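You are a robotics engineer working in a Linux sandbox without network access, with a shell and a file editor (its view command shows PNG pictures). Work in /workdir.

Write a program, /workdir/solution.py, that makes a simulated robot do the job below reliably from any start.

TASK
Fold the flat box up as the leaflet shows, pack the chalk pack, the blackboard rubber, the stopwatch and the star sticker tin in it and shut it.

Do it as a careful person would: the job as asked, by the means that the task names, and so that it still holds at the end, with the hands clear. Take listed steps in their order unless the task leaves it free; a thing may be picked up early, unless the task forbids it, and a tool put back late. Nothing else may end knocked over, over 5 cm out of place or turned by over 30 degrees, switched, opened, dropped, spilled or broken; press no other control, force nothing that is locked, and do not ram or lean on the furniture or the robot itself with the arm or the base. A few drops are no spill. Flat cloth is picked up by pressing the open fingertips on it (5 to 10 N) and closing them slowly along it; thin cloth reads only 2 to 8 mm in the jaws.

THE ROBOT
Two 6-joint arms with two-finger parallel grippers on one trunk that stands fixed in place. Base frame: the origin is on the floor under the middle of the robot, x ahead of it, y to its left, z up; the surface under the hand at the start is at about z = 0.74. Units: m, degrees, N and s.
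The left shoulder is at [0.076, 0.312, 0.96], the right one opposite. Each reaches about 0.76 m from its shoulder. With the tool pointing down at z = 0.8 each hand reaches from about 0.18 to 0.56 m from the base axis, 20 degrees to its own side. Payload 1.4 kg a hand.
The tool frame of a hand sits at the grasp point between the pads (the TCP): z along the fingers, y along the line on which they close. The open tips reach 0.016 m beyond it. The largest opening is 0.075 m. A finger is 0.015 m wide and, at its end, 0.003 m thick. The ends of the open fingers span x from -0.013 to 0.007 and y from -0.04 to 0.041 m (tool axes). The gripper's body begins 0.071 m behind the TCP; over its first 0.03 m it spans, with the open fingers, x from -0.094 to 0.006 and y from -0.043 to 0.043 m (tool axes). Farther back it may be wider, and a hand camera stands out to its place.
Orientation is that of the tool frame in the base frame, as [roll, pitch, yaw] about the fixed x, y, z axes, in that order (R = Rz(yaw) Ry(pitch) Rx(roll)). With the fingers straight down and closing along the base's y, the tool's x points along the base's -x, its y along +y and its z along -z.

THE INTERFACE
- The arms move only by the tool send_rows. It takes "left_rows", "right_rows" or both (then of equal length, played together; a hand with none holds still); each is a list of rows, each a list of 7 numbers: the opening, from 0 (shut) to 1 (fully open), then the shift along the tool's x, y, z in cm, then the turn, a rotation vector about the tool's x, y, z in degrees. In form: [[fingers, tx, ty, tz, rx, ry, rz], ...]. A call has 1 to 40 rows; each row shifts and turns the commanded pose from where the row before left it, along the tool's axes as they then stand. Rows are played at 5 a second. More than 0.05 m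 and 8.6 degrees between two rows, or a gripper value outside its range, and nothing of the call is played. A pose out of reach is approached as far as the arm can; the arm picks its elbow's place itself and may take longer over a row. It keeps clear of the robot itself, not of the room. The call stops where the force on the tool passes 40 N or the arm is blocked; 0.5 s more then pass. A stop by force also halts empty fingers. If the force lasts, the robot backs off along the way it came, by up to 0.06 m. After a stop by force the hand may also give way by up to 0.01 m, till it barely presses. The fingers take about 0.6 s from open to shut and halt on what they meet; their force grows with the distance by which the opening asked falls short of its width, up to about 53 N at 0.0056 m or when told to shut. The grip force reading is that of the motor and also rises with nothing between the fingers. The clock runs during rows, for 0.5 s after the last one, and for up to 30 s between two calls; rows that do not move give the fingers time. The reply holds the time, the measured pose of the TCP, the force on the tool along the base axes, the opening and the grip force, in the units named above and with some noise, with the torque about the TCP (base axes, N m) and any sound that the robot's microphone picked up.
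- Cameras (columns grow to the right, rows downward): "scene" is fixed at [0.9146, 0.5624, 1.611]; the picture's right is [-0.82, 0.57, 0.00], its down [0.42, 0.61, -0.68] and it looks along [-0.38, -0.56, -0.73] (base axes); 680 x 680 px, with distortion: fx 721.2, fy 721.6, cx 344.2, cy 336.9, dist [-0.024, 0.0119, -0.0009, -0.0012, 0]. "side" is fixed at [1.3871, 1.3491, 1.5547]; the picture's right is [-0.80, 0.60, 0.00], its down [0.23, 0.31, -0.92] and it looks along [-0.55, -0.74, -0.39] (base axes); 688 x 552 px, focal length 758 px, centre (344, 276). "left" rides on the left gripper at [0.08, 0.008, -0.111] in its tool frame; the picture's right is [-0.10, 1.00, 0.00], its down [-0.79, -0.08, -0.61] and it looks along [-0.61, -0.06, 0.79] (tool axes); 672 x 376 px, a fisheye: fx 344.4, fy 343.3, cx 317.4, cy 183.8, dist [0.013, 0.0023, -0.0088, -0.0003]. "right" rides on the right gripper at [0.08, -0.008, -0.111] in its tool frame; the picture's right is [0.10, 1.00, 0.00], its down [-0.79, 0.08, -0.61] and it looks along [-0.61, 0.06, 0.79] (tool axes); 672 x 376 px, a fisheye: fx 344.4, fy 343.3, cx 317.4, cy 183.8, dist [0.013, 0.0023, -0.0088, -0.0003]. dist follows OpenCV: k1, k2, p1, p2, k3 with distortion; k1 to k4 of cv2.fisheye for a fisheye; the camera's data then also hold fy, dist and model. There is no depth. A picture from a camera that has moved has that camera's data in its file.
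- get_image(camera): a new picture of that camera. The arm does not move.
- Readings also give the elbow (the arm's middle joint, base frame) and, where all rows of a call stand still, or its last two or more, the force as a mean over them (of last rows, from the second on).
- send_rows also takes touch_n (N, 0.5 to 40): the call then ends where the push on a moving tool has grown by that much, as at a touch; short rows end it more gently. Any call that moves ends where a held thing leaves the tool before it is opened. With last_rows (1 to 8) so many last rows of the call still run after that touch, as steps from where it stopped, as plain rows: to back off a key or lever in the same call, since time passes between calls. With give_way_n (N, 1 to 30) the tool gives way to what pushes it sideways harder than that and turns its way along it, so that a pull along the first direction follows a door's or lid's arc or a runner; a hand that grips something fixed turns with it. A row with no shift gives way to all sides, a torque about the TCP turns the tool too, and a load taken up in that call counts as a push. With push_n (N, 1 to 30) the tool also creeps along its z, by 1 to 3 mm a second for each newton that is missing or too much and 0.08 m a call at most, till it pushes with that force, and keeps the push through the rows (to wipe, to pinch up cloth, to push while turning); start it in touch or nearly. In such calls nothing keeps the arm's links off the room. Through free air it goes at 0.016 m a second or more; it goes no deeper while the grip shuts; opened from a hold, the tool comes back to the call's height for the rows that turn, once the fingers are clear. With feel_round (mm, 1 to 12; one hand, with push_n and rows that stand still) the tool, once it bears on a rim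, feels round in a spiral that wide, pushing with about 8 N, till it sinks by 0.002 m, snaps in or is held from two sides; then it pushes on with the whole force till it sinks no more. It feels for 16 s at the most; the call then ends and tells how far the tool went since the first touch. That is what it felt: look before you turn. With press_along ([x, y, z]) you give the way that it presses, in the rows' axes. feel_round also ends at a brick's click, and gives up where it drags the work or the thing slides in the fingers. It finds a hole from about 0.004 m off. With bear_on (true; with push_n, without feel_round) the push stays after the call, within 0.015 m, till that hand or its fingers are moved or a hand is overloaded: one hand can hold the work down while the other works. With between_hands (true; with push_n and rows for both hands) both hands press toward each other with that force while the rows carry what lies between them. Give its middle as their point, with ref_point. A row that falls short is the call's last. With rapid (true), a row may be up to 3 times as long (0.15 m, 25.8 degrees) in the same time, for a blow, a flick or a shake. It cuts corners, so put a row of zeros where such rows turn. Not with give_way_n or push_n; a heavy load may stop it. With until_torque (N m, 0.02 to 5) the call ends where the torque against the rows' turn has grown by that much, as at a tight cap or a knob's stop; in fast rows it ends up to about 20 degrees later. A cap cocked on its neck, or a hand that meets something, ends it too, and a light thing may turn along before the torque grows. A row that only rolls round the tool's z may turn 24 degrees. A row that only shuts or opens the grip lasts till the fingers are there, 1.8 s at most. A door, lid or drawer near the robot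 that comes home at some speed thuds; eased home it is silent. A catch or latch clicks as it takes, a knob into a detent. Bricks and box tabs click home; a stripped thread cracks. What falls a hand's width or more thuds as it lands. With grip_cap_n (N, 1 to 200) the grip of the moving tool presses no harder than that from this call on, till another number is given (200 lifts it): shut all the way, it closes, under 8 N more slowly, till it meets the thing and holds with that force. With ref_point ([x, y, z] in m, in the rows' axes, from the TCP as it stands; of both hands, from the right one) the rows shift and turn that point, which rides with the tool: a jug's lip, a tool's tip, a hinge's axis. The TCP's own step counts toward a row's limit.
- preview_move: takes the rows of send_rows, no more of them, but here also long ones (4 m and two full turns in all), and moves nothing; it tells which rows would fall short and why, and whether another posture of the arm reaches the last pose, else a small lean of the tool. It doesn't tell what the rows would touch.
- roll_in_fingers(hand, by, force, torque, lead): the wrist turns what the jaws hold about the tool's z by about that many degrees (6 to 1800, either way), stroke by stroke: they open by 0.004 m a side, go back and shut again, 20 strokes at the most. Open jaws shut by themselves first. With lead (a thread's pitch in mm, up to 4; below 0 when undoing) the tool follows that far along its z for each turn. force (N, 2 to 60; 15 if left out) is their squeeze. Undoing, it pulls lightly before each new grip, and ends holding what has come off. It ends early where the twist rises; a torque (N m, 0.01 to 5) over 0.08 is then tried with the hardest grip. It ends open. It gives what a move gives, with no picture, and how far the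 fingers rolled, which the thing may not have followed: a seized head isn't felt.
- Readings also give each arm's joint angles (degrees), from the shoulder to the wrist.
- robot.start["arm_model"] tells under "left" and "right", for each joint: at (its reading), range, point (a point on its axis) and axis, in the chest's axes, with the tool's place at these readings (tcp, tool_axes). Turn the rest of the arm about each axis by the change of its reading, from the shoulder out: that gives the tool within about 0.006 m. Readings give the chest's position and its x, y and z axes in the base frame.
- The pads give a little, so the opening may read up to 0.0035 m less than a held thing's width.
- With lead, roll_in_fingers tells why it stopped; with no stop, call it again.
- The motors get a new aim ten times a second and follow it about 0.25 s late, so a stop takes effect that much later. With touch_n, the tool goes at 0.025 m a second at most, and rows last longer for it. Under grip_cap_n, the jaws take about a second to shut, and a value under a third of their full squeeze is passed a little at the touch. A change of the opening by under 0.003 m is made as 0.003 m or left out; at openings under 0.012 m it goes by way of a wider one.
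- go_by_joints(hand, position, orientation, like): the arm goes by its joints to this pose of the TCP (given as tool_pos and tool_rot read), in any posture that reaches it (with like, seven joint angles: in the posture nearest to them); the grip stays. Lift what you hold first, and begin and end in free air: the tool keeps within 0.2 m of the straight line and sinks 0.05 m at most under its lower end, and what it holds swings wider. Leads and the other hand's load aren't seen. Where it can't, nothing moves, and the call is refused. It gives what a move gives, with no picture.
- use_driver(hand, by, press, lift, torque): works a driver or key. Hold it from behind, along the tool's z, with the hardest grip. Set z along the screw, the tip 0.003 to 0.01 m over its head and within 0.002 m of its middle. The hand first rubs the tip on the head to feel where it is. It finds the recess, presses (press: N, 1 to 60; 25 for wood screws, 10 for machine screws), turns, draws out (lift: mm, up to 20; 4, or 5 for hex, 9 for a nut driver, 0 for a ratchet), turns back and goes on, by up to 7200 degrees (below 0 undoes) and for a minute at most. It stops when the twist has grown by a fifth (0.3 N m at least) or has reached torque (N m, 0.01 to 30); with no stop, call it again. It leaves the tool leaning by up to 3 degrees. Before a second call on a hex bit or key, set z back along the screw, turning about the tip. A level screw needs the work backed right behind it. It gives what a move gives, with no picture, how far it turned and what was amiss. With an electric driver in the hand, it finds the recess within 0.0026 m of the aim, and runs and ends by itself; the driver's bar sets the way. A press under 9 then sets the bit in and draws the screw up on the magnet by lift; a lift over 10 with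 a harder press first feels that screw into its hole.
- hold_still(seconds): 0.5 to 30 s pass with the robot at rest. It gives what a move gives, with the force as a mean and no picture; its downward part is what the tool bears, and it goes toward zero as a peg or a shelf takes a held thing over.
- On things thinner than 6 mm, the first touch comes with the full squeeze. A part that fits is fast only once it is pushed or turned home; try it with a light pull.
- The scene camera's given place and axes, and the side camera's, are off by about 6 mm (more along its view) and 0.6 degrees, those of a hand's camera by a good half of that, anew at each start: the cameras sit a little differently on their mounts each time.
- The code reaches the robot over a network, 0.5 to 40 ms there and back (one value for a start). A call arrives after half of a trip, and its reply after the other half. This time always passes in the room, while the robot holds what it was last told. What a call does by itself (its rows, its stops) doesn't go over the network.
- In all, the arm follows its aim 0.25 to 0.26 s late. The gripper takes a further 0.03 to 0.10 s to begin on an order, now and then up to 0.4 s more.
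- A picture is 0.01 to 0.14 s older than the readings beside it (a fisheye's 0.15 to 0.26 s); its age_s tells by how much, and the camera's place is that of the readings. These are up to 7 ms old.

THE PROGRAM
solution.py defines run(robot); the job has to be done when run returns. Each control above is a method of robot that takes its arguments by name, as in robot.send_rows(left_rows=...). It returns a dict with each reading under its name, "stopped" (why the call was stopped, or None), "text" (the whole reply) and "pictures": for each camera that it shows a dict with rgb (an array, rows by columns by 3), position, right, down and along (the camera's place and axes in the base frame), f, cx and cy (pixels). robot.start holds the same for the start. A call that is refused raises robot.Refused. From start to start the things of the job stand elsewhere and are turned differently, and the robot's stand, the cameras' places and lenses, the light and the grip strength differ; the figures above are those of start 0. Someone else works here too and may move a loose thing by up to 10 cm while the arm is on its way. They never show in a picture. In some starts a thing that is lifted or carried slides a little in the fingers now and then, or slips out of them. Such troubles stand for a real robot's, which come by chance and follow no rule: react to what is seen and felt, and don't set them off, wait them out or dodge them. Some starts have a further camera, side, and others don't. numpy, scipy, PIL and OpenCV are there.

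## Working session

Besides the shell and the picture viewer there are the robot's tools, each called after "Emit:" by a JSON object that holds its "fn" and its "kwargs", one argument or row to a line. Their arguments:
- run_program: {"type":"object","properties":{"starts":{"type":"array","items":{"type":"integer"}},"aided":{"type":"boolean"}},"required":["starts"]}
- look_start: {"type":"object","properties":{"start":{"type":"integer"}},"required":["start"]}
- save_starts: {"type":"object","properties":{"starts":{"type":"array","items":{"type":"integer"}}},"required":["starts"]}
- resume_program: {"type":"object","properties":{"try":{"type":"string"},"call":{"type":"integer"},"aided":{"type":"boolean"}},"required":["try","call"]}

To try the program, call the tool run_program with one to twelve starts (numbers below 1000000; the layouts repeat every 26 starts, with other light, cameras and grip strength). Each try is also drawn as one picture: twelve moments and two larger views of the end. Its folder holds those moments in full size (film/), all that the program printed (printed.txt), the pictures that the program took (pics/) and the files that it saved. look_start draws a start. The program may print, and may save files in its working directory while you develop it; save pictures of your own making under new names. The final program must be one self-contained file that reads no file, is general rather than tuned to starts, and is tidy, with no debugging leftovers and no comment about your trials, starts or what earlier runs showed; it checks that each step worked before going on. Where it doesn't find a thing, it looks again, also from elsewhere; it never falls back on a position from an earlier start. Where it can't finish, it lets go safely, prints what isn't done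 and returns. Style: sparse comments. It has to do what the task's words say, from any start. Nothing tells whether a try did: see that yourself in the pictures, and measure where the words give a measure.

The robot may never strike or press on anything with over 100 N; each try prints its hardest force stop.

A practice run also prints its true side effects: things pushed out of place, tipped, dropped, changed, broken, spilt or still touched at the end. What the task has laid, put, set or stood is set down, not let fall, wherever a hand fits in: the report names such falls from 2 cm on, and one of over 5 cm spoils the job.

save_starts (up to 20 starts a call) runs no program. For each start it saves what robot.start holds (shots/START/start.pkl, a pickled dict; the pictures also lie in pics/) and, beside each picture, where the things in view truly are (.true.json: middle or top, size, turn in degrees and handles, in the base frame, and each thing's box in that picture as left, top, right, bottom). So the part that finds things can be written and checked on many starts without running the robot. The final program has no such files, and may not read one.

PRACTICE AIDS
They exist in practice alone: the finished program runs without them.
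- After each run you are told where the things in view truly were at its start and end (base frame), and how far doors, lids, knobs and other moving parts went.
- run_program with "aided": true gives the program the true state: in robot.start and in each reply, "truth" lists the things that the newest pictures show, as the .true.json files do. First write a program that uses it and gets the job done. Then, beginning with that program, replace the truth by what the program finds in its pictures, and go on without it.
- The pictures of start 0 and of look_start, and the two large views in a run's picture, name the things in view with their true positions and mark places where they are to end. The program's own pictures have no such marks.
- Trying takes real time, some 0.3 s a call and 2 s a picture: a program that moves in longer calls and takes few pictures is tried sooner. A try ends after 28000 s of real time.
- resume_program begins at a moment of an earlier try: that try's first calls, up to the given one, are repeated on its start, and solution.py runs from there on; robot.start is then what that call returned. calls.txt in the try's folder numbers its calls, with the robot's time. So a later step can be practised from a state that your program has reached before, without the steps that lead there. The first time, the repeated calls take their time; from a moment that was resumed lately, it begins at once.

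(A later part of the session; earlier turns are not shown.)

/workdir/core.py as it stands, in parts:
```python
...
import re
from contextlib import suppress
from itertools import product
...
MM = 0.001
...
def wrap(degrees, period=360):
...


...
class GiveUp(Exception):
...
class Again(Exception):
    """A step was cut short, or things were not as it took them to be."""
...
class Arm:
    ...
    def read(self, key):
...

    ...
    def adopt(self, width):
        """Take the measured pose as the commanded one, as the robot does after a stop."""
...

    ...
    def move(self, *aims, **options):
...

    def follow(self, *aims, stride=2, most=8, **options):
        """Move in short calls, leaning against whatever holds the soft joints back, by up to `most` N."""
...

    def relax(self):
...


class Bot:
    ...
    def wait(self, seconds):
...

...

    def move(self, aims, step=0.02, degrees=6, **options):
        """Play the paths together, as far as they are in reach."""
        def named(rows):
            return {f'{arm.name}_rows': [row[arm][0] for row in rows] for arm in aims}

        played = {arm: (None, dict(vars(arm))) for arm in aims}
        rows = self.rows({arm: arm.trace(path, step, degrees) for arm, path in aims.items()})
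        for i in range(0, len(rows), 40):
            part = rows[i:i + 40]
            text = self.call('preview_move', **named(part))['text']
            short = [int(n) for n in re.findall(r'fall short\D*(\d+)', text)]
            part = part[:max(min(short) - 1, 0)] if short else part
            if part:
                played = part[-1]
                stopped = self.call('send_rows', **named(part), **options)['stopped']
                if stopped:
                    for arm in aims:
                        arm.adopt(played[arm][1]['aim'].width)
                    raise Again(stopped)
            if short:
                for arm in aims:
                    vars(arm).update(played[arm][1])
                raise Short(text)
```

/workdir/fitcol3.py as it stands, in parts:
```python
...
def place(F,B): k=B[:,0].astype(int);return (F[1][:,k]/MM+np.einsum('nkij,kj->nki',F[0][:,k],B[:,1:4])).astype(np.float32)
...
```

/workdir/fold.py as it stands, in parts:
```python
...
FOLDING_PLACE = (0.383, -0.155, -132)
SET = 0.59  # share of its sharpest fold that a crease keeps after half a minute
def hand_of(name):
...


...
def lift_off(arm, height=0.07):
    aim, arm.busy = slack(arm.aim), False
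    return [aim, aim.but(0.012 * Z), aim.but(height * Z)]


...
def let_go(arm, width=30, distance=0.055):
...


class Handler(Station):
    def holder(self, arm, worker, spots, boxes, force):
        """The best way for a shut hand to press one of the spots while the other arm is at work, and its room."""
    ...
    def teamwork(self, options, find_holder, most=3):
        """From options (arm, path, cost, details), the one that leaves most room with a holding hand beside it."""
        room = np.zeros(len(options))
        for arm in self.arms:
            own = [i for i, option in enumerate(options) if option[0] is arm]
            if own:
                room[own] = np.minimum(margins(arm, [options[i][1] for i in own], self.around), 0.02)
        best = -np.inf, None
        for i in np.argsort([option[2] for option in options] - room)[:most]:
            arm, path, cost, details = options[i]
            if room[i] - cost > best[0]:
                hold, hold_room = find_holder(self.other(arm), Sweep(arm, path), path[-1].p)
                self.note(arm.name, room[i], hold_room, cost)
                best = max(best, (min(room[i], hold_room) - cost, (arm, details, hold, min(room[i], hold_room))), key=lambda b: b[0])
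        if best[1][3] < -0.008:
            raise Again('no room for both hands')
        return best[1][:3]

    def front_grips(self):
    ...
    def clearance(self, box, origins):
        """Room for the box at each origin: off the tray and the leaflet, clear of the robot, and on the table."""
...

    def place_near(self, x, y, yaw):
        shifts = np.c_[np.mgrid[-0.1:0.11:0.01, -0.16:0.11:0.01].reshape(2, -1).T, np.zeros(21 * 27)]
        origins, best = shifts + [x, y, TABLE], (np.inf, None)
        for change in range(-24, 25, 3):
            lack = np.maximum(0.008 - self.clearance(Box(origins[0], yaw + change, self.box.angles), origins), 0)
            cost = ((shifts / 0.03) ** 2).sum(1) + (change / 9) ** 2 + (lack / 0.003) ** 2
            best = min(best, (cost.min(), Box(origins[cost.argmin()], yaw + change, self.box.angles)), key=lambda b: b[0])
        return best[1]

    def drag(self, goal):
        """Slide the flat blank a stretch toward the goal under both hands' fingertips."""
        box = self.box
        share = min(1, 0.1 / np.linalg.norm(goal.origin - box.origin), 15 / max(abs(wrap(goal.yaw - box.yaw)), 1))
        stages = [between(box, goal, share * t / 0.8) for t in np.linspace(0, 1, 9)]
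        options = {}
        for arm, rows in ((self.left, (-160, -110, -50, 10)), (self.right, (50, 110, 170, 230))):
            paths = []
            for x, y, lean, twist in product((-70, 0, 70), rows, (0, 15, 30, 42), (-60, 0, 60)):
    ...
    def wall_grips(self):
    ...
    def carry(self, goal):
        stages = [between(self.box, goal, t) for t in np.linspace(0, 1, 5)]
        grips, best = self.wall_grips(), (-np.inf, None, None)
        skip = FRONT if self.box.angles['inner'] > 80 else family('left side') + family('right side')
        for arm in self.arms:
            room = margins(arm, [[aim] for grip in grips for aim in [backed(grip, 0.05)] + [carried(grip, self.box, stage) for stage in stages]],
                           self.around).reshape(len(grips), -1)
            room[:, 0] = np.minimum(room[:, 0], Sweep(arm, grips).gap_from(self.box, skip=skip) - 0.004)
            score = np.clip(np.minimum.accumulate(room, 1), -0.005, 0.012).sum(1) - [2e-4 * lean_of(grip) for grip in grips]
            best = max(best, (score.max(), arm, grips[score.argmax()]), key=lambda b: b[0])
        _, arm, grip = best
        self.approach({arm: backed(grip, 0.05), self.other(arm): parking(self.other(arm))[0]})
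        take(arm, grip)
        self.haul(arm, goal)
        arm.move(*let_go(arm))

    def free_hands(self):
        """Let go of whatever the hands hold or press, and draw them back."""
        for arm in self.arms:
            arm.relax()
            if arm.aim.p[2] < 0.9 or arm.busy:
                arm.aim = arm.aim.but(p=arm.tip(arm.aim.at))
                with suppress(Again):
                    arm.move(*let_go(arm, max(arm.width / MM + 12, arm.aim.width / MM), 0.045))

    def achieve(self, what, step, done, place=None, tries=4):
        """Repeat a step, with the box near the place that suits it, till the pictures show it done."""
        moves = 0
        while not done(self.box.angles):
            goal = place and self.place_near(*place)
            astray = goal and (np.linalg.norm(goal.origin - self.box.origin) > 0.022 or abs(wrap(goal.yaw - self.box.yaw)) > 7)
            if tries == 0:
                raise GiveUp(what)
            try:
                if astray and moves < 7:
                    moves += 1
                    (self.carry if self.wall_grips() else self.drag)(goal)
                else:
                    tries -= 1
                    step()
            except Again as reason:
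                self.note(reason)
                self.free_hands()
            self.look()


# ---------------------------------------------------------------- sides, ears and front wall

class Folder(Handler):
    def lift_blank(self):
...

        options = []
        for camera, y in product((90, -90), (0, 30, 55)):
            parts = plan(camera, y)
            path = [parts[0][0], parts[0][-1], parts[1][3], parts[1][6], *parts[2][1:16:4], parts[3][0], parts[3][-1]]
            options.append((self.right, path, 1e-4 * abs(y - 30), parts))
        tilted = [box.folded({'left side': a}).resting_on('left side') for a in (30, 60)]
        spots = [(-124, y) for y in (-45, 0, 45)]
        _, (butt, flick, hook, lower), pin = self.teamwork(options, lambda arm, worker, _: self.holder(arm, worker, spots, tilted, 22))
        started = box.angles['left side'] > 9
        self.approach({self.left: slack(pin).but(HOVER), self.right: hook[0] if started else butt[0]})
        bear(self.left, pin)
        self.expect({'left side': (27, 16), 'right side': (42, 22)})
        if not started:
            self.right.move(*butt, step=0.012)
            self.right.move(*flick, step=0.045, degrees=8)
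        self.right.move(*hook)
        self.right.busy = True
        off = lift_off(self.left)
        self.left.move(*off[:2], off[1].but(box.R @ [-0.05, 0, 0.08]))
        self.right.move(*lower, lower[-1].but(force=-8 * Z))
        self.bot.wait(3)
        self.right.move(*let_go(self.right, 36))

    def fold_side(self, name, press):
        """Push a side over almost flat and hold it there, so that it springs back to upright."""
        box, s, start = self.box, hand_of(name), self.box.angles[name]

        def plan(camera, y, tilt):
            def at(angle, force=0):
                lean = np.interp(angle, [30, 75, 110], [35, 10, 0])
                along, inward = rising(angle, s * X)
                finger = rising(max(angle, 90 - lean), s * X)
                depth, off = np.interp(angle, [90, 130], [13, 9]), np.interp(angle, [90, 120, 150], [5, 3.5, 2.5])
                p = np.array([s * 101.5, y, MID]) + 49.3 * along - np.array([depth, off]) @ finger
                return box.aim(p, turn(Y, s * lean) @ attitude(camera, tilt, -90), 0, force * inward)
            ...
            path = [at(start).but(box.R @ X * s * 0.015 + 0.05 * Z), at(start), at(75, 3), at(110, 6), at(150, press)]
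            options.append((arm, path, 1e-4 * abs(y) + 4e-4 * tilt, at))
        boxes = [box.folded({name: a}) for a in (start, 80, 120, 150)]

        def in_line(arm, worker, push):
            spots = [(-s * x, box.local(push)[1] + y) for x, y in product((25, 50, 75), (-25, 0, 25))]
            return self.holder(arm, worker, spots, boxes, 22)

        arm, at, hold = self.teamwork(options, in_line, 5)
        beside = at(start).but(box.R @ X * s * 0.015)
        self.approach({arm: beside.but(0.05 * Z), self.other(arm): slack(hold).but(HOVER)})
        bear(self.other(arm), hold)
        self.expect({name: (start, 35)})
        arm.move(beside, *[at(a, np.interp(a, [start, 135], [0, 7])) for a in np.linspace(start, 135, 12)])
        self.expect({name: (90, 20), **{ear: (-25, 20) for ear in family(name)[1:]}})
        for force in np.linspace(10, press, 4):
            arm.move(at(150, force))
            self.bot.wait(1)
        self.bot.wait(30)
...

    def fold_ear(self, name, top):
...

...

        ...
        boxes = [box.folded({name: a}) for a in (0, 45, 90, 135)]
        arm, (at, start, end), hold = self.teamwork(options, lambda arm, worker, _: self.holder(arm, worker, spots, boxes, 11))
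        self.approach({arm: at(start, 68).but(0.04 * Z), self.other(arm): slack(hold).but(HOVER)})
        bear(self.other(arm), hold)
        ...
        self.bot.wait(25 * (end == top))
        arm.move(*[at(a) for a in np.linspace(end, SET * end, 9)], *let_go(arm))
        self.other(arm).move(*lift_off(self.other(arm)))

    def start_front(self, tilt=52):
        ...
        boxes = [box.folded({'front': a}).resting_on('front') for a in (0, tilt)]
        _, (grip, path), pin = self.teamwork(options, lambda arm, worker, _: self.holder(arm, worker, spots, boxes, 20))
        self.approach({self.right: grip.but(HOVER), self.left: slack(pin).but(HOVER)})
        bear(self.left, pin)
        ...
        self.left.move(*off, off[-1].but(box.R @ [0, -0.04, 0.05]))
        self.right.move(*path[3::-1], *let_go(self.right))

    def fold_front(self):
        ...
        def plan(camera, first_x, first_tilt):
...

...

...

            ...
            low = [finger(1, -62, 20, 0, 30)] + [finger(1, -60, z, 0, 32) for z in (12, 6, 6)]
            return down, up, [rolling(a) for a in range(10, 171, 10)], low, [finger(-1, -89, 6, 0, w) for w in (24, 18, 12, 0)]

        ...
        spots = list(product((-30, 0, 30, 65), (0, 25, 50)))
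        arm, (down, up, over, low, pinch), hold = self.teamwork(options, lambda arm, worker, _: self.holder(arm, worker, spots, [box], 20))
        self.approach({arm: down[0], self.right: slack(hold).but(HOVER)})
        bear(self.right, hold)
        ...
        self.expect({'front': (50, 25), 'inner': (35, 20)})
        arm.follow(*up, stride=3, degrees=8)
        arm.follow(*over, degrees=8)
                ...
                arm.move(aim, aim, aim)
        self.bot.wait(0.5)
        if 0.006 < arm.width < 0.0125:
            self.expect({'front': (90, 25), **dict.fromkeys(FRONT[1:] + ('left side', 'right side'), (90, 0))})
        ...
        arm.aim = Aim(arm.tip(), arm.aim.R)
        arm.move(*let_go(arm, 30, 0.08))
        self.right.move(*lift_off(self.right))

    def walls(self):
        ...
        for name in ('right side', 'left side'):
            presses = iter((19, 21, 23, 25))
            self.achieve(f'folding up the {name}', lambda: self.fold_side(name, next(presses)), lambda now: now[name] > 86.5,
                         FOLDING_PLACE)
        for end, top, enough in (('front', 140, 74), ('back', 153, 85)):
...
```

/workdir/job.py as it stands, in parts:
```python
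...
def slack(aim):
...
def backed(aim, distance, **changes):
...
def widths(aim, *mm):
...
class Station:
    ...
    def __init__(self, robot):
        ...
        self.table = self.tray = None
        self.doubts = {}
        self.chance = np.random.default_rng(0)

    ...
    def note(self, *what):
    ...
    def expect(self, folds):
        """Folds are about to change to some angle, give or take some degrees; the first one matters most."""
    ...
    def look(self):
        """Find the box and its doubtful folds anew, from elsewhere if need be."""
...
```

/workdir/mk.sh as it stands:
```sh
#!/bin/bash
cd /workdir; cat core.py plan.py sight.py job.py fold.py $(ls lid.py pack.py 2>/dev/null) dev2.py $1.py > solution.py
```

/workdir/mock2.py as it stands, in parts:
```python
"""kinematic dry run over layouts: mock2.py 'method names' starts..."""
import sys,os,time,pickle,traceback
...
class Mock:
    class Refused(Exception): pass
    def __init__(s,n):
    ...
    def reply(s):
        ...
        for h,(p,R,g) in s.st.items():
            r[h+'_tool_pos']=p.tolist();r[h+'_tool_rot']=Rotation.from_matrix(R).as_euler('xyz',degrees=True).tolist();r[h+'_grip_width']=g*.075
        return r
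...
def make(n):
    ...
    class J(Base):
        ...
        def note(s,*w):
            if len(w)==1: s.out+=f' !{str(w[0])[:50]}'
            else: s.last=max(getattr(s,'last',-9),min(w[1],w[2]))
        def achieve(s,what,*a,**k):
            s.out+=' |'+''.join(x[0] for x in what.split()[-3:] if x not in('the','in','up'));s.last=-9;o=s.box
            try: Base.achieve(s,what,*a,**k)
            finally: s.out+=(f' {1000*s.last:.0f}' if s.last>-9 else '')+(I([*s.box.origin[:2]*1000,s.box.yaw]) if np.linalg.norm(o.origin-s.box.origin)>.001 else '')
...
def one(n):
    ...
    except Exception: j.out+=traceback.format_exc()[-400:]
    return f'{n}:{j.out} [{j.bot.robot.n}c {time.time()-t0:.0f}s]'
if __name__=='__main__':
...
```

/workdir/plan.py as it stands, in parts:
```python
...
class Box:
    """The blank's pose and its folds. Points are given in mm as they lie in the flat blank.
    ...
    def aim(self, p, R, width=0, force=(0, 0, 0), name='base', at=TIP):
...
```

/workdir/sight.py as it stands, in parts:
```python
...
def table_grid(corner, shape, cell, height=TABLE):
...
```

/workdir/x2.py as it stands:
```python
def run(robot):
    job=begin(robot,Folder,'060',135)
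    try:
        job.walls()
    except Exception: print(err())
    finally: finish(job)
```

```bash
cd /workdir
python - <<'E'
import re
s=open('fold.py').read()
s=s.replace('''    aim, arm.busy = slack(arm.aim), False
    return [aim, *widths(aim, 0.4 * width, 0.8 * width, width, width), backed(aim, distance, width=width * MM)]
''','''    aim, arm.busy = slack(arm.aim), False
    arm.move(aim, *widths(aim, 0.4 * width, 0.8 * width, width, width), backed(aim, distance, width=width * MM))
''')
s=s.replace("arm.move(*let_go(arm))","let_go(arm)")
s=s.replace("arm.move(*let_go(arm, max(arm.width / MM + 12, arm.aim.width / MM), 0.045))","let_go(arm, max(arm.width / MM + 12, arm.aim.width / MM), 0.045)")
s=s.replace("self.right.move(*let_go(self.right, 36))","let_go(self.right, 36)")
s=s.replace("arm.move(*[at(a) for a in np.linspace(end, SET * end, 9)], *let_go(arm))","arm.move(*[at(a) for a in np.linspace(end, SET * end, 9)])\n        let_go(arm)")
s=s.replace("self.right.move(*path[3::-1], *let_go(self.right))","self.right.move(*path[3::-1])\n        let_go(self.right)")
s=s.replace("arm.move(*let_go(arm, 30, 0.08))","let_go(arm, 30, 0.08)")
# teamwork
s=s.replace('''        if best[1][3] < -0.008:
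            raise Again('no room for both hands')
        return best[1][:3]
''','''        return best[1]
''')
s=s.replace("(arm, details, hold, min(room[i], hold_room))","(min(room[i], hold_room), arm, details, hold)")
s=s.replace('''        _, (butt, flick, hook, lower), pin = self.teamwork(options, lambda arm, worker, _: self.holder(arm, worker, spots, tilted, 22))
''','''        room, _, parts, pin = self.teamwork(options, lambda arm, worker, _: self.holder(arm, worker, spots, tilted, 22))
        yield room
        butt, flick, hook, lower = parts
''')
s=s.replace('''        arm, at, hold = self.teamwork(options, in_line, 5)
''','''        room, arm, at, hold = self.teamwork(options, in_line, 5)
        yield room
''')
s=s.replace('''        arm, (at, start, end), hold = self.teamwork(options, lambda arm, worker, _: self.holder(arm, worker, spots, boxes, 11))
''','''        room, arm, (at, start, end), hold = self.teamwork(options, lambda arm, worker, _: self.holder(arm, worker, spots, boxes, 11))
        yield room
''')
s=s.replace('''        _, (grip, path), pin = self.teamwork(options, lambda arm, worker, _: self.holder(arm, worker, spots, boxes, 20))
''','''        room, _, (grip, path), pin = self.teamwork(options, lambda arm, worker, _: self.holder(arm, worker, spots, boxes, 20))
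        yield room
''')
s=s.replace('''        arm, (down, up, over, low, pinch), hold = self.teamwork(options, lambda arm, worker, _: self.holder(arm, worker, spots, [box], 20))
''','''        room, arm, parts, hold = self.teamwork(options, lambda arm, worker, _: self.holder(arm, worker, spots, [box], 20))
        yield room
        down, up, over, low, pinch = parts
''')
a=s.index("    def place_near(");b=s.index("    def drag(")
s=s[:a]+'''    def drawback(self, box, origins, place):
        """What speaks against the box at each origin, reckoned like a lack of room."""
        lack = np.maximum(0.008 - self.clearance(box, origins), 0)
        astray = np.linalg.norm(origins[:, :2] - place[:2], axis=1)
        return 0.002 * ((astray / 0.03) ** 2 + (wrap(box.yaw - place[2]) / 9) ** 2 + (lack / 0.003) ** 2)

    def room_at(self, box, step):
        here, self.box = self.box, box
        room = next(step())
        self.box = here
        return min(room, 0.01) + 2 * min(room, 0)

    def better_place(self, step, place):
        """Where, near the place that suits the step, the box should go first, if anywhere."""
        origins = table_grid(np.array(place[:2]) - [0.1, 0.16], (21, 27), 0.01).reshape(-1, 3)
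        boxes = [Box(origins[0], place[2] + change, self.box.angles) for change in range(-30, 31, 3)]
        costs = np.array([self.drawback(box, origins, place) for box in boxes]) + 0.004
        luck = np.argsort(costs.ravel() - 0.005 * self.chance.gumbel(size=costs.size))
        best = self.room_at(self.box, step) - self.drawback(self.box, self.box.origin[None], place)[0], None
        for k, i in zip(*np.unravel_index([costs.argmin(), *luck[:30]], costs.shape)):
            if 0.01 - costs[k, i] > best[0] + 0.002:
                box = Box(origins[i], boxes[k].yaw, self.box.angles)
                best = max(best, (self.room_at(box, step) - costs[k, i], box), key=lambda b: b[0])
        return best[1]

'''+s[b:]
a=s.index("    def achieve(");b=s.index("# ---------------------------------------------------------------- sides, ears")
s=s[:a]+'''    def achieve(self, what, step, done, place, tries=4):
        """Repeat a step till the pictures show it done. A step first yields the room that its plan leaves, then acts."""
        moves = 0
        while not done(self.box.angles):
            if tries == 0:
                raise GiveUp(what)
            try:
                goal = moves < 7 and self.better_place(step, place)
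                if goal:
                    moves += 1
                    (self.carry if self.wall_grips() else self.drag)(goal)
                else:
                    tries -= 1
                    for room in step():
                        if room < -0.008:
                            raise Again('no room for the arms')
            except Again as reason:
                self.note(reason)
                self.free_hands()
            self.look()


'''+s[b:]
s=s.replace('''    def fold_side(self, name, press):
        """Push a side over almost flat and hold it there, so that it springs back to upright."""
        box, s, start = self.box, hand_of(name), self.box.angles[name]
''','''    def fold_side(self, name):
        """Push a side over almost flat and hold it there, so that it springs back to upright."""
        box, s, start = self.box, hand_of(name), self.box.angles[name]
        press = 19 + 2 * self.goes[name]
''')
s=s.replace('''        self.expect({name: (90, 20), **{ear''','''        self.goes[name] += 1
        self.expect({name: (90, 20), **{ear''')
s=s.replace('''            presses = iter((19, 21, 23, 25))
            self.achieve(f'folding up the {name}', lambda: self.fold_side(name, next(presses)), lambda now: now[name] > 86.5,
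                         FOLDING_PLACE)''','''            self.achieve(f'folding up the {name}', lambda: self.fold_side(name), lambda now: now[name] > 86.5, FOLDING_PLACE)''')
open('fold.py','w').write(s)
s=open('job.py').read()
s=s.replace("        self.doubts = {}\n        self.chance","        self.doubts, self.goes = {}, Counter()\n        self.chance")
open('job.py','w').write(s)
s=open('core.py').read()
s=s.replace("from contextlib","from collections import Counter\nfrom contextlib")
open('core.py','w').write(s)
s=open('mock2.py').read()
s=s.replace('''            else: s.last=max(getattr(s,'last',-9),min(w[1],w[2]))
''','''        def room_at(s,*a): s.evals+=1;return Base.room_at(s,*a)
        def carry(s,g): s.out+='c';Base.carry(s,g)
        def drag(s,g): s.out+='d';Base.drag(s,g)
''').replace("        out=''\n","        out='';evals=0\n")
s=s.replace('''        def achieve(s,what,*a,**k):''','''        def achieve(s,what,step,*a,**k):
            def step2():
                for r in step(): s.last=r;yield r''').replace("Base.achieve(s,what,*a,**k)","Base.achieve(s,what,step2,*a,**k)").replace("[{j.bot.robot.n}c ","[{j.bot.robot.n}c {j.evals}e ")
open('mock2.py','w').write(s)
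E
export OMP_NUM_THREADS=1 OPENBLAS_NUM_THREADS=1; timeout 560 python mock2.py 'j.walls()' 14 1 4 8 10 15 16 19 20 5
```

```text
14: |lbd 17(383,-145,-132) |rs 15 |ls 12 |rfe !the fingers are empty !the fingers are empty !the fingers are empty !the fingers are empty !the fingers are empty !the fingers are empty 20 GIVEUP folding in the right front ear [191c 11e 10s]
1: |lbd 9(353,-195,-138) |rs 2 |lsc !the fingers are emptyc !the fingers are emptyc !the fingers are emptyc !the fingers are emptyc !the fingers are emptyc !the fingers are emptyc !the fingers are empty 12 |rfec !the fingers are emptyc !the fingers are emptyc !the fingers are emptyc !the fingers are emptyc !the fingers are emptyc !the fingers are emptyc !the fingers are empty !the fingers are empty !the fingers are empty !the fingers are empty !the fingers are empty !the fingers are empty !the fingers are empty -7 GIVEUP folding in the right front ear [341c 362e 88s]
4: |lbd 18(393,-105,-120) |rs 20 |ls 17 |rfe !the fingers are empty !the fingers are empty !the fingers are empty !the fingers are empty !the fingers are empty !the fingers are empty 20 GIVEUP folding in the right front ear [191c 11e 10s]
8: |lbd 5(373,-85,-135) |rsc !the fingers are emptyc !the fingers are emptyc !the fingers are emptyc !the fingers are empty -4 |ls 20 |rfe !the fingers are empty !the fingers are empty !the fingers are empty !the fingers are empty !the fingers are empty !the fingers are empty 11 GIVEUP folding in the right front ear [235c 188e 58s]
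10: |lbd 18(383,-175,-129) |rs 20 |ls 16 |rfec !the fingers are emptyc !the fingers are emptyc !the fingers are emptyc !the fingers are emptyc !the fingers are emptyc !the fingers are emptyc !the fingers are empty !no room for the arms !no room for the arms !no room for the arms !no room for the arms !no room for the arms !no room for the arms -21 GIVEUP folding in the right front ear [175c 19e 10s]
15: |lbd 15(373,-135,-132) |rsc !the fingers are emptyc !the fingers are emptyc !the fingers are emptyc !the fingers are emptyc !the fingers are emptyc !the fingers are emptyc !the fingers are empty 9 |lsc !the fingers are emptyc !the fingers are emptyc !the fingers are emptyc !the fingers are emptyc !the fingers are emptyc !the fingers are emptyc !the fingers are empty 0 |rfec !the fingers are emptyc !the fingers are emptyc !the fingers are emptyc !the fingers are emptyc !the fingers are emptyc !the fingers are emptyc !the fingers are empty !the fingers are empty !the fingers are empty !the fingers are empty !the fingers are empty !the fingers are empty !the fingers are empty 7 GIVEUP folding in the right front ear [409c 235e 57s]
16: |lbd 12(383,-115,-135) |rsc !the fingers are emptyc !the fingers are empty 3 |ls 13 |rfe !the fingers are empty !the fingers are empty !the fingers are empty !the fingers are empty !the fingers are empty !the fingers are empty 20 GIVEUP folding in the right front ear [215c 27e 11s]
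19: |lbd 18(409,-152,-130) |rs 20 |ls 17 |rfe !the fingers are empty !the fingers are empty !the fingers are empty !the fingers are empty !the fingers are empty !the fingers are empty 4 GIVEUP folding in the right front ear [191c 19e 9s]
20: |lbd 8(373,-196,-142) |rsc !the fingers are emptyc !the fingers are emptyc !the fingers are emptyc !the fingers are emptyc !the fingers are emptyc !the fingers are emptyc !the fingers are empty 0 |ls 10 |rfec !the fingers are emptyc !the fingers are emptyc !the fingers are emptyc !the fingers are emptyc !the fingers are emptyc !the fingers are emptyc !the fingers are empty !no room for the arms !no room for the arms !no room for the arms !no room for the arms !no room for the arms !no room for the arms -10 GIVEUP folding in the right front ear [245c 80e 22s]
5: |lbd 14(373,-155,-135) |rs 6 |lsc !the fingers are emptyc !the fingers are emptyc !the fingers are emptyc !the fingers are emptyc !the fingers are emptyc !the fingers are emptyc !the fingers are empty 1 |rfec !the fingers are emptyc !the fingers are emptyc !the fingers are emptyc !the fingers are emptyc !the fingers are emptyc !the fingers are emptyc !the fingers are empty !the fingers are empty !the fingers are empty !the fingers are empty !the fingers are empty !the fingers are empty !the fingers are empty 2 GIVEUP folding in the right front ear [337c 141e 42s]
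```

```bash
cd /workdir && sed -i "s/r\[h+'_grip_width'\]=g\*.075/r[h+'_grip_width']=max(g*.075,s.least)/; s/    class Refused(Exception): pass/    class Refused(Exception): pass\n    least=.0025/" mock2.py && python - <<'E'
s=open('/workdir/mock2.py').read()
s=s.replace("s.out+=' |'+","s.bot.robot.least=.008 if 'lock' in what else .0025;s.out+=' |'+")
open('/workdir/mock2.py','w').write(s)
E
export OMP_NUM_THREADS=1 OPENBLAS_NUM_THREADS=1; timeout 570 python mock2.py 'j.walls()' 14 1 4 8 10 15 16 19 20 5 | cut -c1-330
```

```text
14: |lbd 17(383,-145,-132) |rs 15 |ls 12 |rfe 20 |lfec 15(363,-165,-141) |rbe 20 |lbe 20 |fw 12 |fw 20 [319c 18e 15s]
1: |lbd 9(353,-195,-138) |rs 2 |lsc 0(353,-175,-147) |rfecc 19(363,-165,-141) |lfe 15 |rbe 20 |lbe 20 |fw 12 |fw 20 [347c 171e 37s]
4: |lbd 18(393,-105,-120) |rs 20 |ls 17 |rfe 20 |lfec 15(413,-135,-156) |rbec 18(393,-105,-120) |lbe 1 |fw 18 |fwc 20(413,-125,-156) [303c 51e 25s]
8: |lbd 5(373,-85,-135) |rsc 4(373,-105,-132) |lsc 18(353,-145,-147) |rfec 20(373,-85,-138) |lfe 20 |rbe 20 |lbe 20 |fw 12 |fw 10 [351c 102e 34s]
10: |lbd 18(383,-175,-129) |rs 20 |ls 16 |rfec 20(383,-155,-132) |lfec 6(403,-155,-132) |rbe 20 |lbe 8 |fw 16 |fw 12 [321c 32e 21s]
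15: |lbd 15(373,-135,-132) |rsc 7(373,-125,-132) |ls 1 |rfe 6 |lfec 20 |rbe 20 |lbe 20 |fw 12 |fw 15 [315c 35e 17s]
16: |lbd 12(383,-115,-135) |rsc 10 |ls 13 |rfe 20 |lfec 20(373,-125,-138) |rbe 20 |lbe 20 |fw 12 |fw 15 [339c 24e 15s]
19: |lbd 18(409,-152,-130) |rs 20 |ls 17 |rfe 4 |lfe -0 |rbe 20 |lbe 4 |fw 20 |fw 18 [265c 25e 13s]
20: |lbd 8(373,-196,-142) |rsc 16 |ls 12 |rfec 20(373,-135,-144) |lfe 20 |rbe 20 |lbe 20 |fw 13 |fw 20 [331c 27e 15s]
5: |lbd 14(373,-155,-135) |rs 6 |lsc 11(373,-185,-132) |rfec 20(383,-155,-132) |lfec 7(403,-145,-135) |rbe 20 |lbe 14 |fw 14 |fw 15 [331c 47e 24s]
```

```bash
cd /workdir && ./mk.sh x2 && wc -l solution.py
```

```text
1789 solution.py
```

Emit:
{"fn": "resume_program", "kwargs": {
  "try": "060_start14",
  "call": 135,
  "aided": true
}}

```text
start 14: the program ran to its end; ended at 807 s after 387 calls; force stops 0; side effects: none; picture: runs/066_start14/film.png
truly, at the start (base frame, m): flat box middle [0.364, -0.112, 0.741], turned -132.0 degrees; chalk pack middle [0.488, 0.113, 0.754], turned 51.0 degrees; flat box inside top [0.366, -0.113, 0.743], turned -132.0 degrees; blackboard rubber middle [0.558, 0.051, 0.754], turned 44.0 degrees; stopwatch middle [0.563, 0.197, 0.753], turned 58.0 degrees; star sticker tin middle [0.633, 0.132, 0.753], turned 33.0 degrees; flat box front wall middle [0.282, -0.038, 0.741], turned to -0.0 degrees (shut 90.0, open 0.0); flat box right side middle [0.28, -0.206, 0.741], turned to 0.0 degrees (shut 90.0, open 0.0); flat box wall top middle [0.261, -0.019, 0.741], turned to -0.0 degrees (shut 90.0, open 0.0); flat box left front ear middle [0.365, 0.057, 0.741], turned to -0.0 degrees (shut 90.0, open 0.0); flat box right front ear middle [0.196, -0.131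, 0.741], turned to -0.0 degrees (shut 90.0, open 0.0); flat box inner wall middle [0.241, -0.001, 0.741], turned to -0.0 degrees (shut 90.0, open 0.0); flat box back wall middle [0.447, -0.187, 0.741], turned to -0.0 degrees (shut 90.0, open 0.0); flat box left side middle [0.449, -0.018, 0.741], turned to 0.0 degrees (shut 90.0, open 0.0); flat box right back ear middle [0.362, -0.28, 0.741], turned to 0.0 degrees (shut 90.0, open 0.0); desk things tray middle [0.558, 0.119, 0.746], turned 48.0 degrees
truly, at the end (base frame, m): flat box middle [0.389, -0.163, 0.742], turned -137.0 degrees; chalk pack middle [0.488, 0.113, 0.754], turned 51.0 degrees; flat box inside top [0.39, -0.164, 0.743], turned -137.0 degrees; blackboard rubber middle [0.558, 0.051, 0.754], turned 44.0 degrees; stopwatch middle [0.563, 0.197, 0.753], turned 58.0 degrees; star sticker tin middle [0.633, 0.132, 0.753], turned 33.0 degrees; flat box right back ear middle [0.391, -0.274, 0.766], turned to 89.7 degrees (shut 90.0, open 0.0); flat box right side middle [0.314, -0.232, 0.766], turned to 90.1 degrees (shut 90.0, open 0.0); flat box back wall middle [0.465, -0.244, 0.741], turned to -0.0 degrees (shut 90.0, open 0.0); flat box inner wall middle [0.321, -0.091, 0.804], turned to 27.5 degrees (shut 90.0, open 0.0); flat box right front ear middle [0.278, -0.15, 0.766], turned to 87.5 degrees (shut 90.0, open 0.0); flat box left back ear middle [0.499, -0.173, 0.766], turned to 90.9 degrees (shut 90.0, open 0.0); flat box right lid wing middle [0.454, -0.403, 0.742], turned to 0.0 degrees (shut 90.0, open 0.0); flat box wall top middle [0.309, -0.078, 0.783], turned to 54.2 degrees (shut 90.0, open 0.0); flat box lid middle [0.537, -0.322, 0.741], turned to -0.0 degrees (shut 90.0, open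 0.0); flat box front wall middle [0.319, -0.088, 0.761], turned to 51.6 degrees (shut 90.0, open 0.0)
truly, parts that move: flat box front wall turns from 90 (shut) to 0 (open) degrees: -0 at the start, -1.5 to 90.7 on the way, 51.6 at the end; flat box right side turns from 90 (shut) to 0 (open) degrees: 0 at the start, 0 to 151 on the way, 90.1 at the end; flat box wall top turns from 90 (shut) to 0 (open) degrees: -0 at the start, -0.2 to 98.4 on the way, 54.2 at the end; flat box left front ear turns from 90 (shut) to 0 (open) degrees: -0 at the start, -75.7 to 139 on the way, 87.4 at the end; flat box right front ear turns from 90 (shut) to 0 (open) degrees: -0 at the start, -45.8 to 139.6 on the way, 87.5 at the end; flat box inner wall turns from 90 (shut) to 0 (open) degrees: -0 at the start, -0 to 45.1 on the way, 27.5 at the end; flat box back wall turns from 90 (shut) to 0 (open) degrees: -0 at the start, -2.2 to 0.3 on the way, -0 at the end; flat box left side turns from 90 (shut) to 0 (open) degrees: 0 at the start, 0 to 159.9 on the way, 90.1 at the end
folding up the right side at (384,-133,225)
  look v3 s0.86 #169 t241 d(-1,5)+0 Rs=89/90 RF=-24/-23 RB=-24/-23
folding up the left side at (385,-132,225)
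  look v2 s0.84 #186 t262 d(-2,4)-0
  look v3 s0.84 #222 t326 d(-1,4)-0 Ls=95/96 LF=-44/-43 LB=-44/-43
folding in the right front ear at (379,-159,225)
  look v3 s0.82 #249 t357 d(-2,5)+0 RF=54/55
  look v4 s0.84 #286 t437 d(0,5)-0 RF=84/83
folding in the left front ear at (380,-158,225)
  look v3 s0.80 #313 t473 d(-3,4)+0 LF=53/55
  look v3 s0.81 #341 t533 d(-1,5)-0 LF=82/82
folding in the right back ear at (383,-160,225)
  look v3 s0.77 #371 t600 d(-1,4)-0 RB=90/90
folding in the left back ear at (385,-160,225)
  look v2 s0.82 #388 t627 d(-1,5)+0
  look v3 s0.82 #421 t701 d(-3,4)-0 LB=91/91
starting the front wall at (352,-88,212)
  look v2 s0.81 #438 t722 d(-1,4)-0
  look v3 s0.81 #468 t760 d(-1,5)+0 F=21/21
locking the front wall at (380,-153,224)
    stopped in row 1 (left hand): the held thing left the tool; the commanded pose is now the measured one
  look v3 s0.81 #522 t806 d(-1,4)-0 RF=83/88 F=49/52 I=44/41
GiveUp('locking the front wall')
```

```bash
cd /workdir && tail -32 runs/066_start14/moves.txt | cut -c1-190; ls runs/066_start14/film; cat show.py; grep -n "def roll\|def front\|def lock\|def fold_front\|def pinch" steps.py
```

```text
  look v3 s0.81 #468 t760 d(-1,5)+0 F=21/21
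locking the front wall at (380,-153,224)
    left 20 15 4
    left 17 15 4
    left 20 15 4
    left 17 15 4
  . #470 t768 d(-1,5)+0 |l (-63,-213,83) F(0,3,-2) w0
  . #472 t770 d(-1,5)+0 |r (-1,47,78) F(6,-4,1) w0
  . #476 t773 d(-1,5)+0 |r (0,46,2) F(2,0,8) w0
  . #478 t774 d(-1,5)+0 |r (1,45,1) F(-3,4,19) w0
  . #480 t776 d(-1,5)+0 |l (-59,-207,21) F(1,-1,3) w0 |r (1,45,1) F(-2,3,18) w0
  . #482 t777 d(-1,6)+0 F=27 I=0 |l (-62,-179,37) F(-2,-9,0) w0 |r (1,46,1) F(-2,2,18) w0
  . #484 t778 d(0,6)-0 F=47 I=5 |l (-58,-150,64) F(-1,-3,-2) w23 |r (1,47,1) F(-2,2,18) w0
  . #486 t779 d(0,6)-0 LF=86 RF=86 F=59 I=6 |l (-57,-129,77) F(-2,-1,-4) w47 |r (1,47,1) F(-2,2,20) w0
  . #488 t780 d(0,6)-0 LF=87 RF=87 F=70 I=6 |l (-42,-114,84) F(-2,-10,0) w62 |r (1,47,1) F(-2,3,19) w0
  . #490 t782 d(0,6)-0 LF=89 RF=89 F=84 I=5 |l (-30,-92,88) F(-2,-6,0) w62 |r (1,47,1) F(-2,2,19) w0
  . #492 t782 d(0,6)-0 LF=90 RF=90 F=90 I=9 |l (-30,-77,89) F(-1,-9,0) w62 |r (1,47,1) F(-1,3,20) w0
  . #494 t784 d(0,6)-0 LF=90 RF=90 F=90 I=17 |l (-30,-67,84) F(-1,-8,4) w62 |r (1,47,1) F(-1,2,19) w0
  . #496 t784 d(0,6)-0 LF=92 RF=92 F=91 I=29 |l (-30,-55,73) F(-1,-4,5) w62 |r (1,47,1) F(-1,2,18) w0
  . #498 t786 d(0,6)-0 LF=94 RF=94 F=91 I=41 |l (-30,-49,57) F(-1,-5,5) w56 |r (1,47,1) F(-2,3,20) w0
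  . #500 t787 d(0,6)-0 LF=94 RF=95 F=91 I=49 |l (-29,-49,46) F(-1,-6,4) w46 |r (1,47,1) F(-2,2,18) w0
  . #502 t788 d(0,6)-0 LF=93 RF=94 F=91 I=51 |l (-29,-47,44) F(-1,-7,4) w42 |r (1,47,1) F(-2,2,19) w0
  . #504 t789 d(0,6)-0 LF=90 RF=92 F=90 I=55 |l (-28,-51,39) F(0,-9,6) w36 |r (1,47,1) F(-2,2,18) w0
  . #506 t790 d(0,6)-0 LF=90 RF=92 F=90 I=62 |l (-28,-60,36) F(-2,-10,9) w27 |r (1,47,1) F(-2,3,20) w0
  . #508 t791 d(0,6)-0 LF=90 RF=90 F=90 I=72 |l (-29,-67,37) F(0,0,1) w18 |r (2,46,3) F(0,1,1) w0 stopped in row 1 (left hand): the held thing left the tool; 
    stopped in row 1 (left hand): the held thing left the tool; the commanded pose is now the measured one
  . #510 t794 d(0,13)-1 LF=88 RF=88 F=58 I=44 |l (-30,-81,78) F(0,-6,-3) w30 |r (1,46,3) F(0,0,0) w0
  . #512 t797 d(0,13)-1 LF=87 RF=88 I=41 |r (-19,54,87) F(0,-1,-2) w13
  . #519 t804 d(-1,4)-0 LF=87 RF=88 I=41 |l (-278,-331,201) F(-4,4,2) w30
  . #521 t806 d(-1,4)-0 RF=88 I=41 |r (90,76,234) F(-3,2,2) w13
  look v3 s0.81 #522 t806 d(-1,4)-0 RF=83/88 F=49/52 I=44/41
GiveUp('locking the front wall')
00_182s.png
01_239s.png
02_276s.png
03_324s.png
04_374s.png
05_429s.png
06_497s.png
07_563s.png
08_626s.png
09_692s.png
10_758s.png
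11_807s.png
import sys,pickle,glob,cv2,numpy as np
run=sorted(glob.glob('runs/*'))[-1] if len(sys.argv)<2 or sys.argv[1]=='-' else glob.glob(f'runs/{sys.argv[1]}*')[0]
fs=sorted(glob.glob(run+'/film/*.png'));idx=[int(a) for a in sys.argv[2:]] or range(len(fs))
ims=[]
for i in idx:
    im=cv2.imread(fs[i])[40:340,170:490].copy();cv2.putText(im,fs[i].split('/')[-1][:-4],(3,14),0,.45,(0,255,255),1);ims.append(im)
n=3 if len(ims)>4 else 2
while len(ims)%n: ims.append(0*ims[0])
cv2.imwrite('v/a.png',np.vstack([np.hstack(ims[i:i+n]) for i in range(0,len(ims),n)]));print([f.split('/')[-1] for f in fs])
67:def front_plan(b,cam):
91:def fold_front(b):
118:def fold_front(b):
```

```bash
cd /workdir && python - <<'E'
s=open('core.py').read()
s=s.replace('''    def move(self, aims, step=0.02, degrees=6, **options):
        """Play the paths together, as far as they are in reach."""''','''    def move(self, aims, step=0.02, degrees=6, persist=0, **options):
        """Play the paths together, as far as they are in reach; `persist` times, card may snap out of the fingers."""''')
s=s.replace('''                    for arm in aims:
                        arm.adopt(played[arm][1]['aim'].width)
                    raise Again(stopped)
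''','''                    goals = {arm: [arm.aim] for arm in (self.left, self.right) if arm.busy or arm in aims}
                    for arm in self.left, self.right:
                        arm.adopt((played[arm][1]['aim'] if arm in aims else arm.aim).width)
                    if persist and 'held thing' in stopped:
                        return self.move(goals, step, degrees, persist - 1, **options)
                    raise Again(stopped)
''')
open('core.py','w').write(s)
s=open('fold.py').read()
a=s.index("        arm.follow(*up, stride=3");b=s.index("        self.bot.wait(0.5)\n        if 0.006")
s=s[:a]+'''        arm.follow(*up, stride=3, degrees=8, persist=2)
        arm.follow(*over, degrees=8, persist=2)
        arm.relax()
        arm.follow(*low, stride=1, persist=2)
        for aim in pinch:
            arm.move(aim, aim, aim, persist=2)
'''+s[b:]
s=s.replace("for a in range(10, 171, 10)]","for a in range(10, 151, 10)]")
open('fold.py','w').write(s)
E
sed -i "s/'060',135/'066',468/" x2.py && ./mk.sh x2; sed -n 118,140p steps.py | cut -c1-260; grep -n "def low\|def click\|def pinch" *.py
```

```text
def fold_front(b):
    L,R=b.left,b.right;best=[];t0=b.box.angles['front'] or 24
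    for cam in[(c,x,t) for c in(0,180) for x in(-30,-60) for t in(0,15)]:
        P=front_plan(b,cam);P['up']=[a for a,t in zip(P['up'],range(15,91,5)) if t>t0-5];s=P['up'][0].but(force=0*Z)
        P=dict(down=[s.but(b.box.R@[0,-.025,.05]),s.but(b.box.R@[0,-.025,0])],**{k:P[k] for k in('up','over','over2','in','pinch','off')})
        S=Sweep(L,sum(P.values(),[]));best.append((min(S.room.min(),.015)-cam[2]*.0003,P,cam))
    m,P,cam=max(best,key=lambda x:x[0]);S=Sweep(L,sum(P.values(),[])[::3]);print(cam,m)
    h,m=pick_holder(b,R,S,[(x,y) for x in(-30,0,30,65) for y in(0,25,50)],[b.box]);print(I(b.box.local(h.p)),round(m*1000))
    travel(b,{L:P['down'][0],R:h.but(.06*Z)},[b.box])
    bear(b,R,h,20);L.move(*P['down']);b.st('down',L,R)
    for k in list(P)[1:]:
        if k in('pinch','off'): L.relax();L.move(*P[k])
        else: L.follow(*P[k],stride=3 if k=='up' else 2,degrees=8)
        b.st(k,L)
        print(*[l for l in b.reply['text'].split('\n') if 'click' in l or 'sound' in l],end='')
    R.move(*unhold(R));b.st('done')
def bear(b,arm,spot,N):
    arm.move(spot.but(.012*Z),spot,spot.but(force=-5*Z),step=.012)
    f0=arm.read('ft_force')
    here=spot.but(p=arm.tip(spot.at))
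    ok=arm.move(here.but(force=-5*Z),here.but(force=-N*Z))
    print('bear',ok,I(1000*(here.p-spot.p)),I(f0),I(arm.read('ft_force')))
def side_plan(b,k,cam,y,top,lean0=10):
```

Emit:
{"fn": "resume_program", "kwargs": {
  "try": "066_start14",
  "call": 468,
  "aided": true
}}

```text
start 14: the program ran to its end; ended at 815 s after 71 calls; force stops 0; side effects: none; picture: runs/067_start14/film.png
truly, at the start (base frame, m): flat box middle [0.364, -0.112, 0.741], turned -132.0 degrees; chalk pack middle [0.488, 0.113, 0.754], turned 51.0 degrees; flat box inside top [0.366, -0.113, 0.743], turned -132.0 degrees; blackboard rubber middle [0.558, 0.051, 0.754], turned 44.0 degrees; stopwatch middle [0.563, 0.197, 0.753], turned 58.0 degrees; star sticker tin middle [0.633, 0.132, 0.753], turned 33.0 degrees; flat box front wall middle [0.282, -0.038, 0.741], turned to -0.0 degrees (shut 90.0, open 0.0); flat box right side middle [0.28, -0.206, 0.741], turned to 0.0 degrees (shut 90.0, open 0.0); flat box wall top middle [0.261, -0.019, 0.741], turned to -0.0 degrees (shut 90.0, open 0.0); flat box left front ear middle [0.365, 0.057, 0.741], turned to -0.0 degrees (shut 90.0, open 0.0); flat box right front ear middle [0.196, -0.131, 0.741], turned to -0.0 degrees (shut 90.0, open 0.0); flat box inner wall middle [0.241, -0.001, 0.741], turned to -0.0 degrees (shut 90.0, open 0.0); flat box back wall middle [0.447, -0.187, 0.741], turned to -0.0 degrees (shut 90.0, open 0.0); flat box left side middle [0.449, -0.018, 0.741], turned to 0.0 degrees (shut 90.0, open 0.0); flat box right back ear middle [0.362, -0.28, 0.741], turned to 0.0 degrees (shut 90.0, open 0.0); desk things tray middle [0.558, 0.119, 0.746], turned 48.0 degrees
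truly, at the end (base frame, m): flat box middle [0.385, -0.158, 0.742], turned -137.0 degrees; chalk pack middle [0.488, 0.113, 0.754], turned 51.0 degrees; flat box inside top [0.386, -0.16, 0.743], turned -137.0 degrees; blackboard rubber middle [0.558, 0.051, 0.754], turned 44.0 degrees; stopwatch middle [0.563, 0.197, 0.753], turned 58.0 degrees; star sticker tin middle [0.633, 0.132, 0.753], turned 33.0 degrees; flat box right back ear middle [0.389, -0.27, 0.766], turned to 89.7 degrees (shut 90.0, open 0.0); flat box right side middle [0.311, -0.228, 0.766], turned to 90.5 degrees (shut 90.0, open 0.0); flat box back wall middle [0.461, -0.239, 0.742], turned to 0.0 degrees (shut 90.0, open 0.0); flat box wall top middle [0.327, -0.098, 0.791], turned to 80.8 degrees (shut 90.0, open 0.0); flat box right front ear middle [0.275, -0.147, 0.766], turned to 89.6 degrees (shut 90.0, open 0.0); flat box left back ear middle [0.495, -0.168, 0.766], turned to 90.9 degrees (shut 90.0, open 0.0); flat box inner wall middle [0.33, -0.1, 0.768], turned to 98.3 degrees (shut 90.0, open 0.0); flat box front wall middle [0.325, -0.095, 0.766], turned to 89.5 degrees (shut 90.0, open 0.0); flat box right lid wing middle [0.452, -0.398, 0.742], turned to 0.0 degrees (shut 90.0, open 0.0); flat box lid middle [0.534, -0.316, 0.742], turned to -0.0 degrees (shut 90.0, open 0.0)
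truly, parts that move: flat box front wall turns from 90 (shut) to 0 (open) degrees: -0 at the start, -1.5 to 90.7 on the way, 89.5 at the end; flat box right side turns from 90 (shut) to 0 (open) degrees: 0 at the start, 0 to 151 on the way, 90.5 at the end; flat box wall top turns from 90 (shut) to 0 (open) degrees: -0 at the start, -0.2 to 98.7 on the way, 80.8 at the end; flat box left front ear turns from 90 (shut) to 0 (open) degrees: -0 at the start, -75.7 to 139 on the way, 89.6 at the end; flat box right front ear turns from 90 (shut) to 0 (open) degrees: -0 at the start, -45.8 to 139.6 on the way, 89.6 at the end; flat box inner wall turns from 90 (shut) to 0 (open) degrees: -0 at the start, -0 to 100.4 on the way, 98.3 at the end; flat box back wall turns from 90 (shut) to 0 (open) degrees: -0 at the start, -2.2 to 0.3 on the way, 0 at the end; flat box left side turns from 90 (shut) to 0 (open) degrees: 0 at the start, 0 to 159.9 on the way, 90.5 at the end
locking the front wall at (380,-153,224)
  look v3 s0.80 #539 t814 d(-1,5)-0 F=91/90
```

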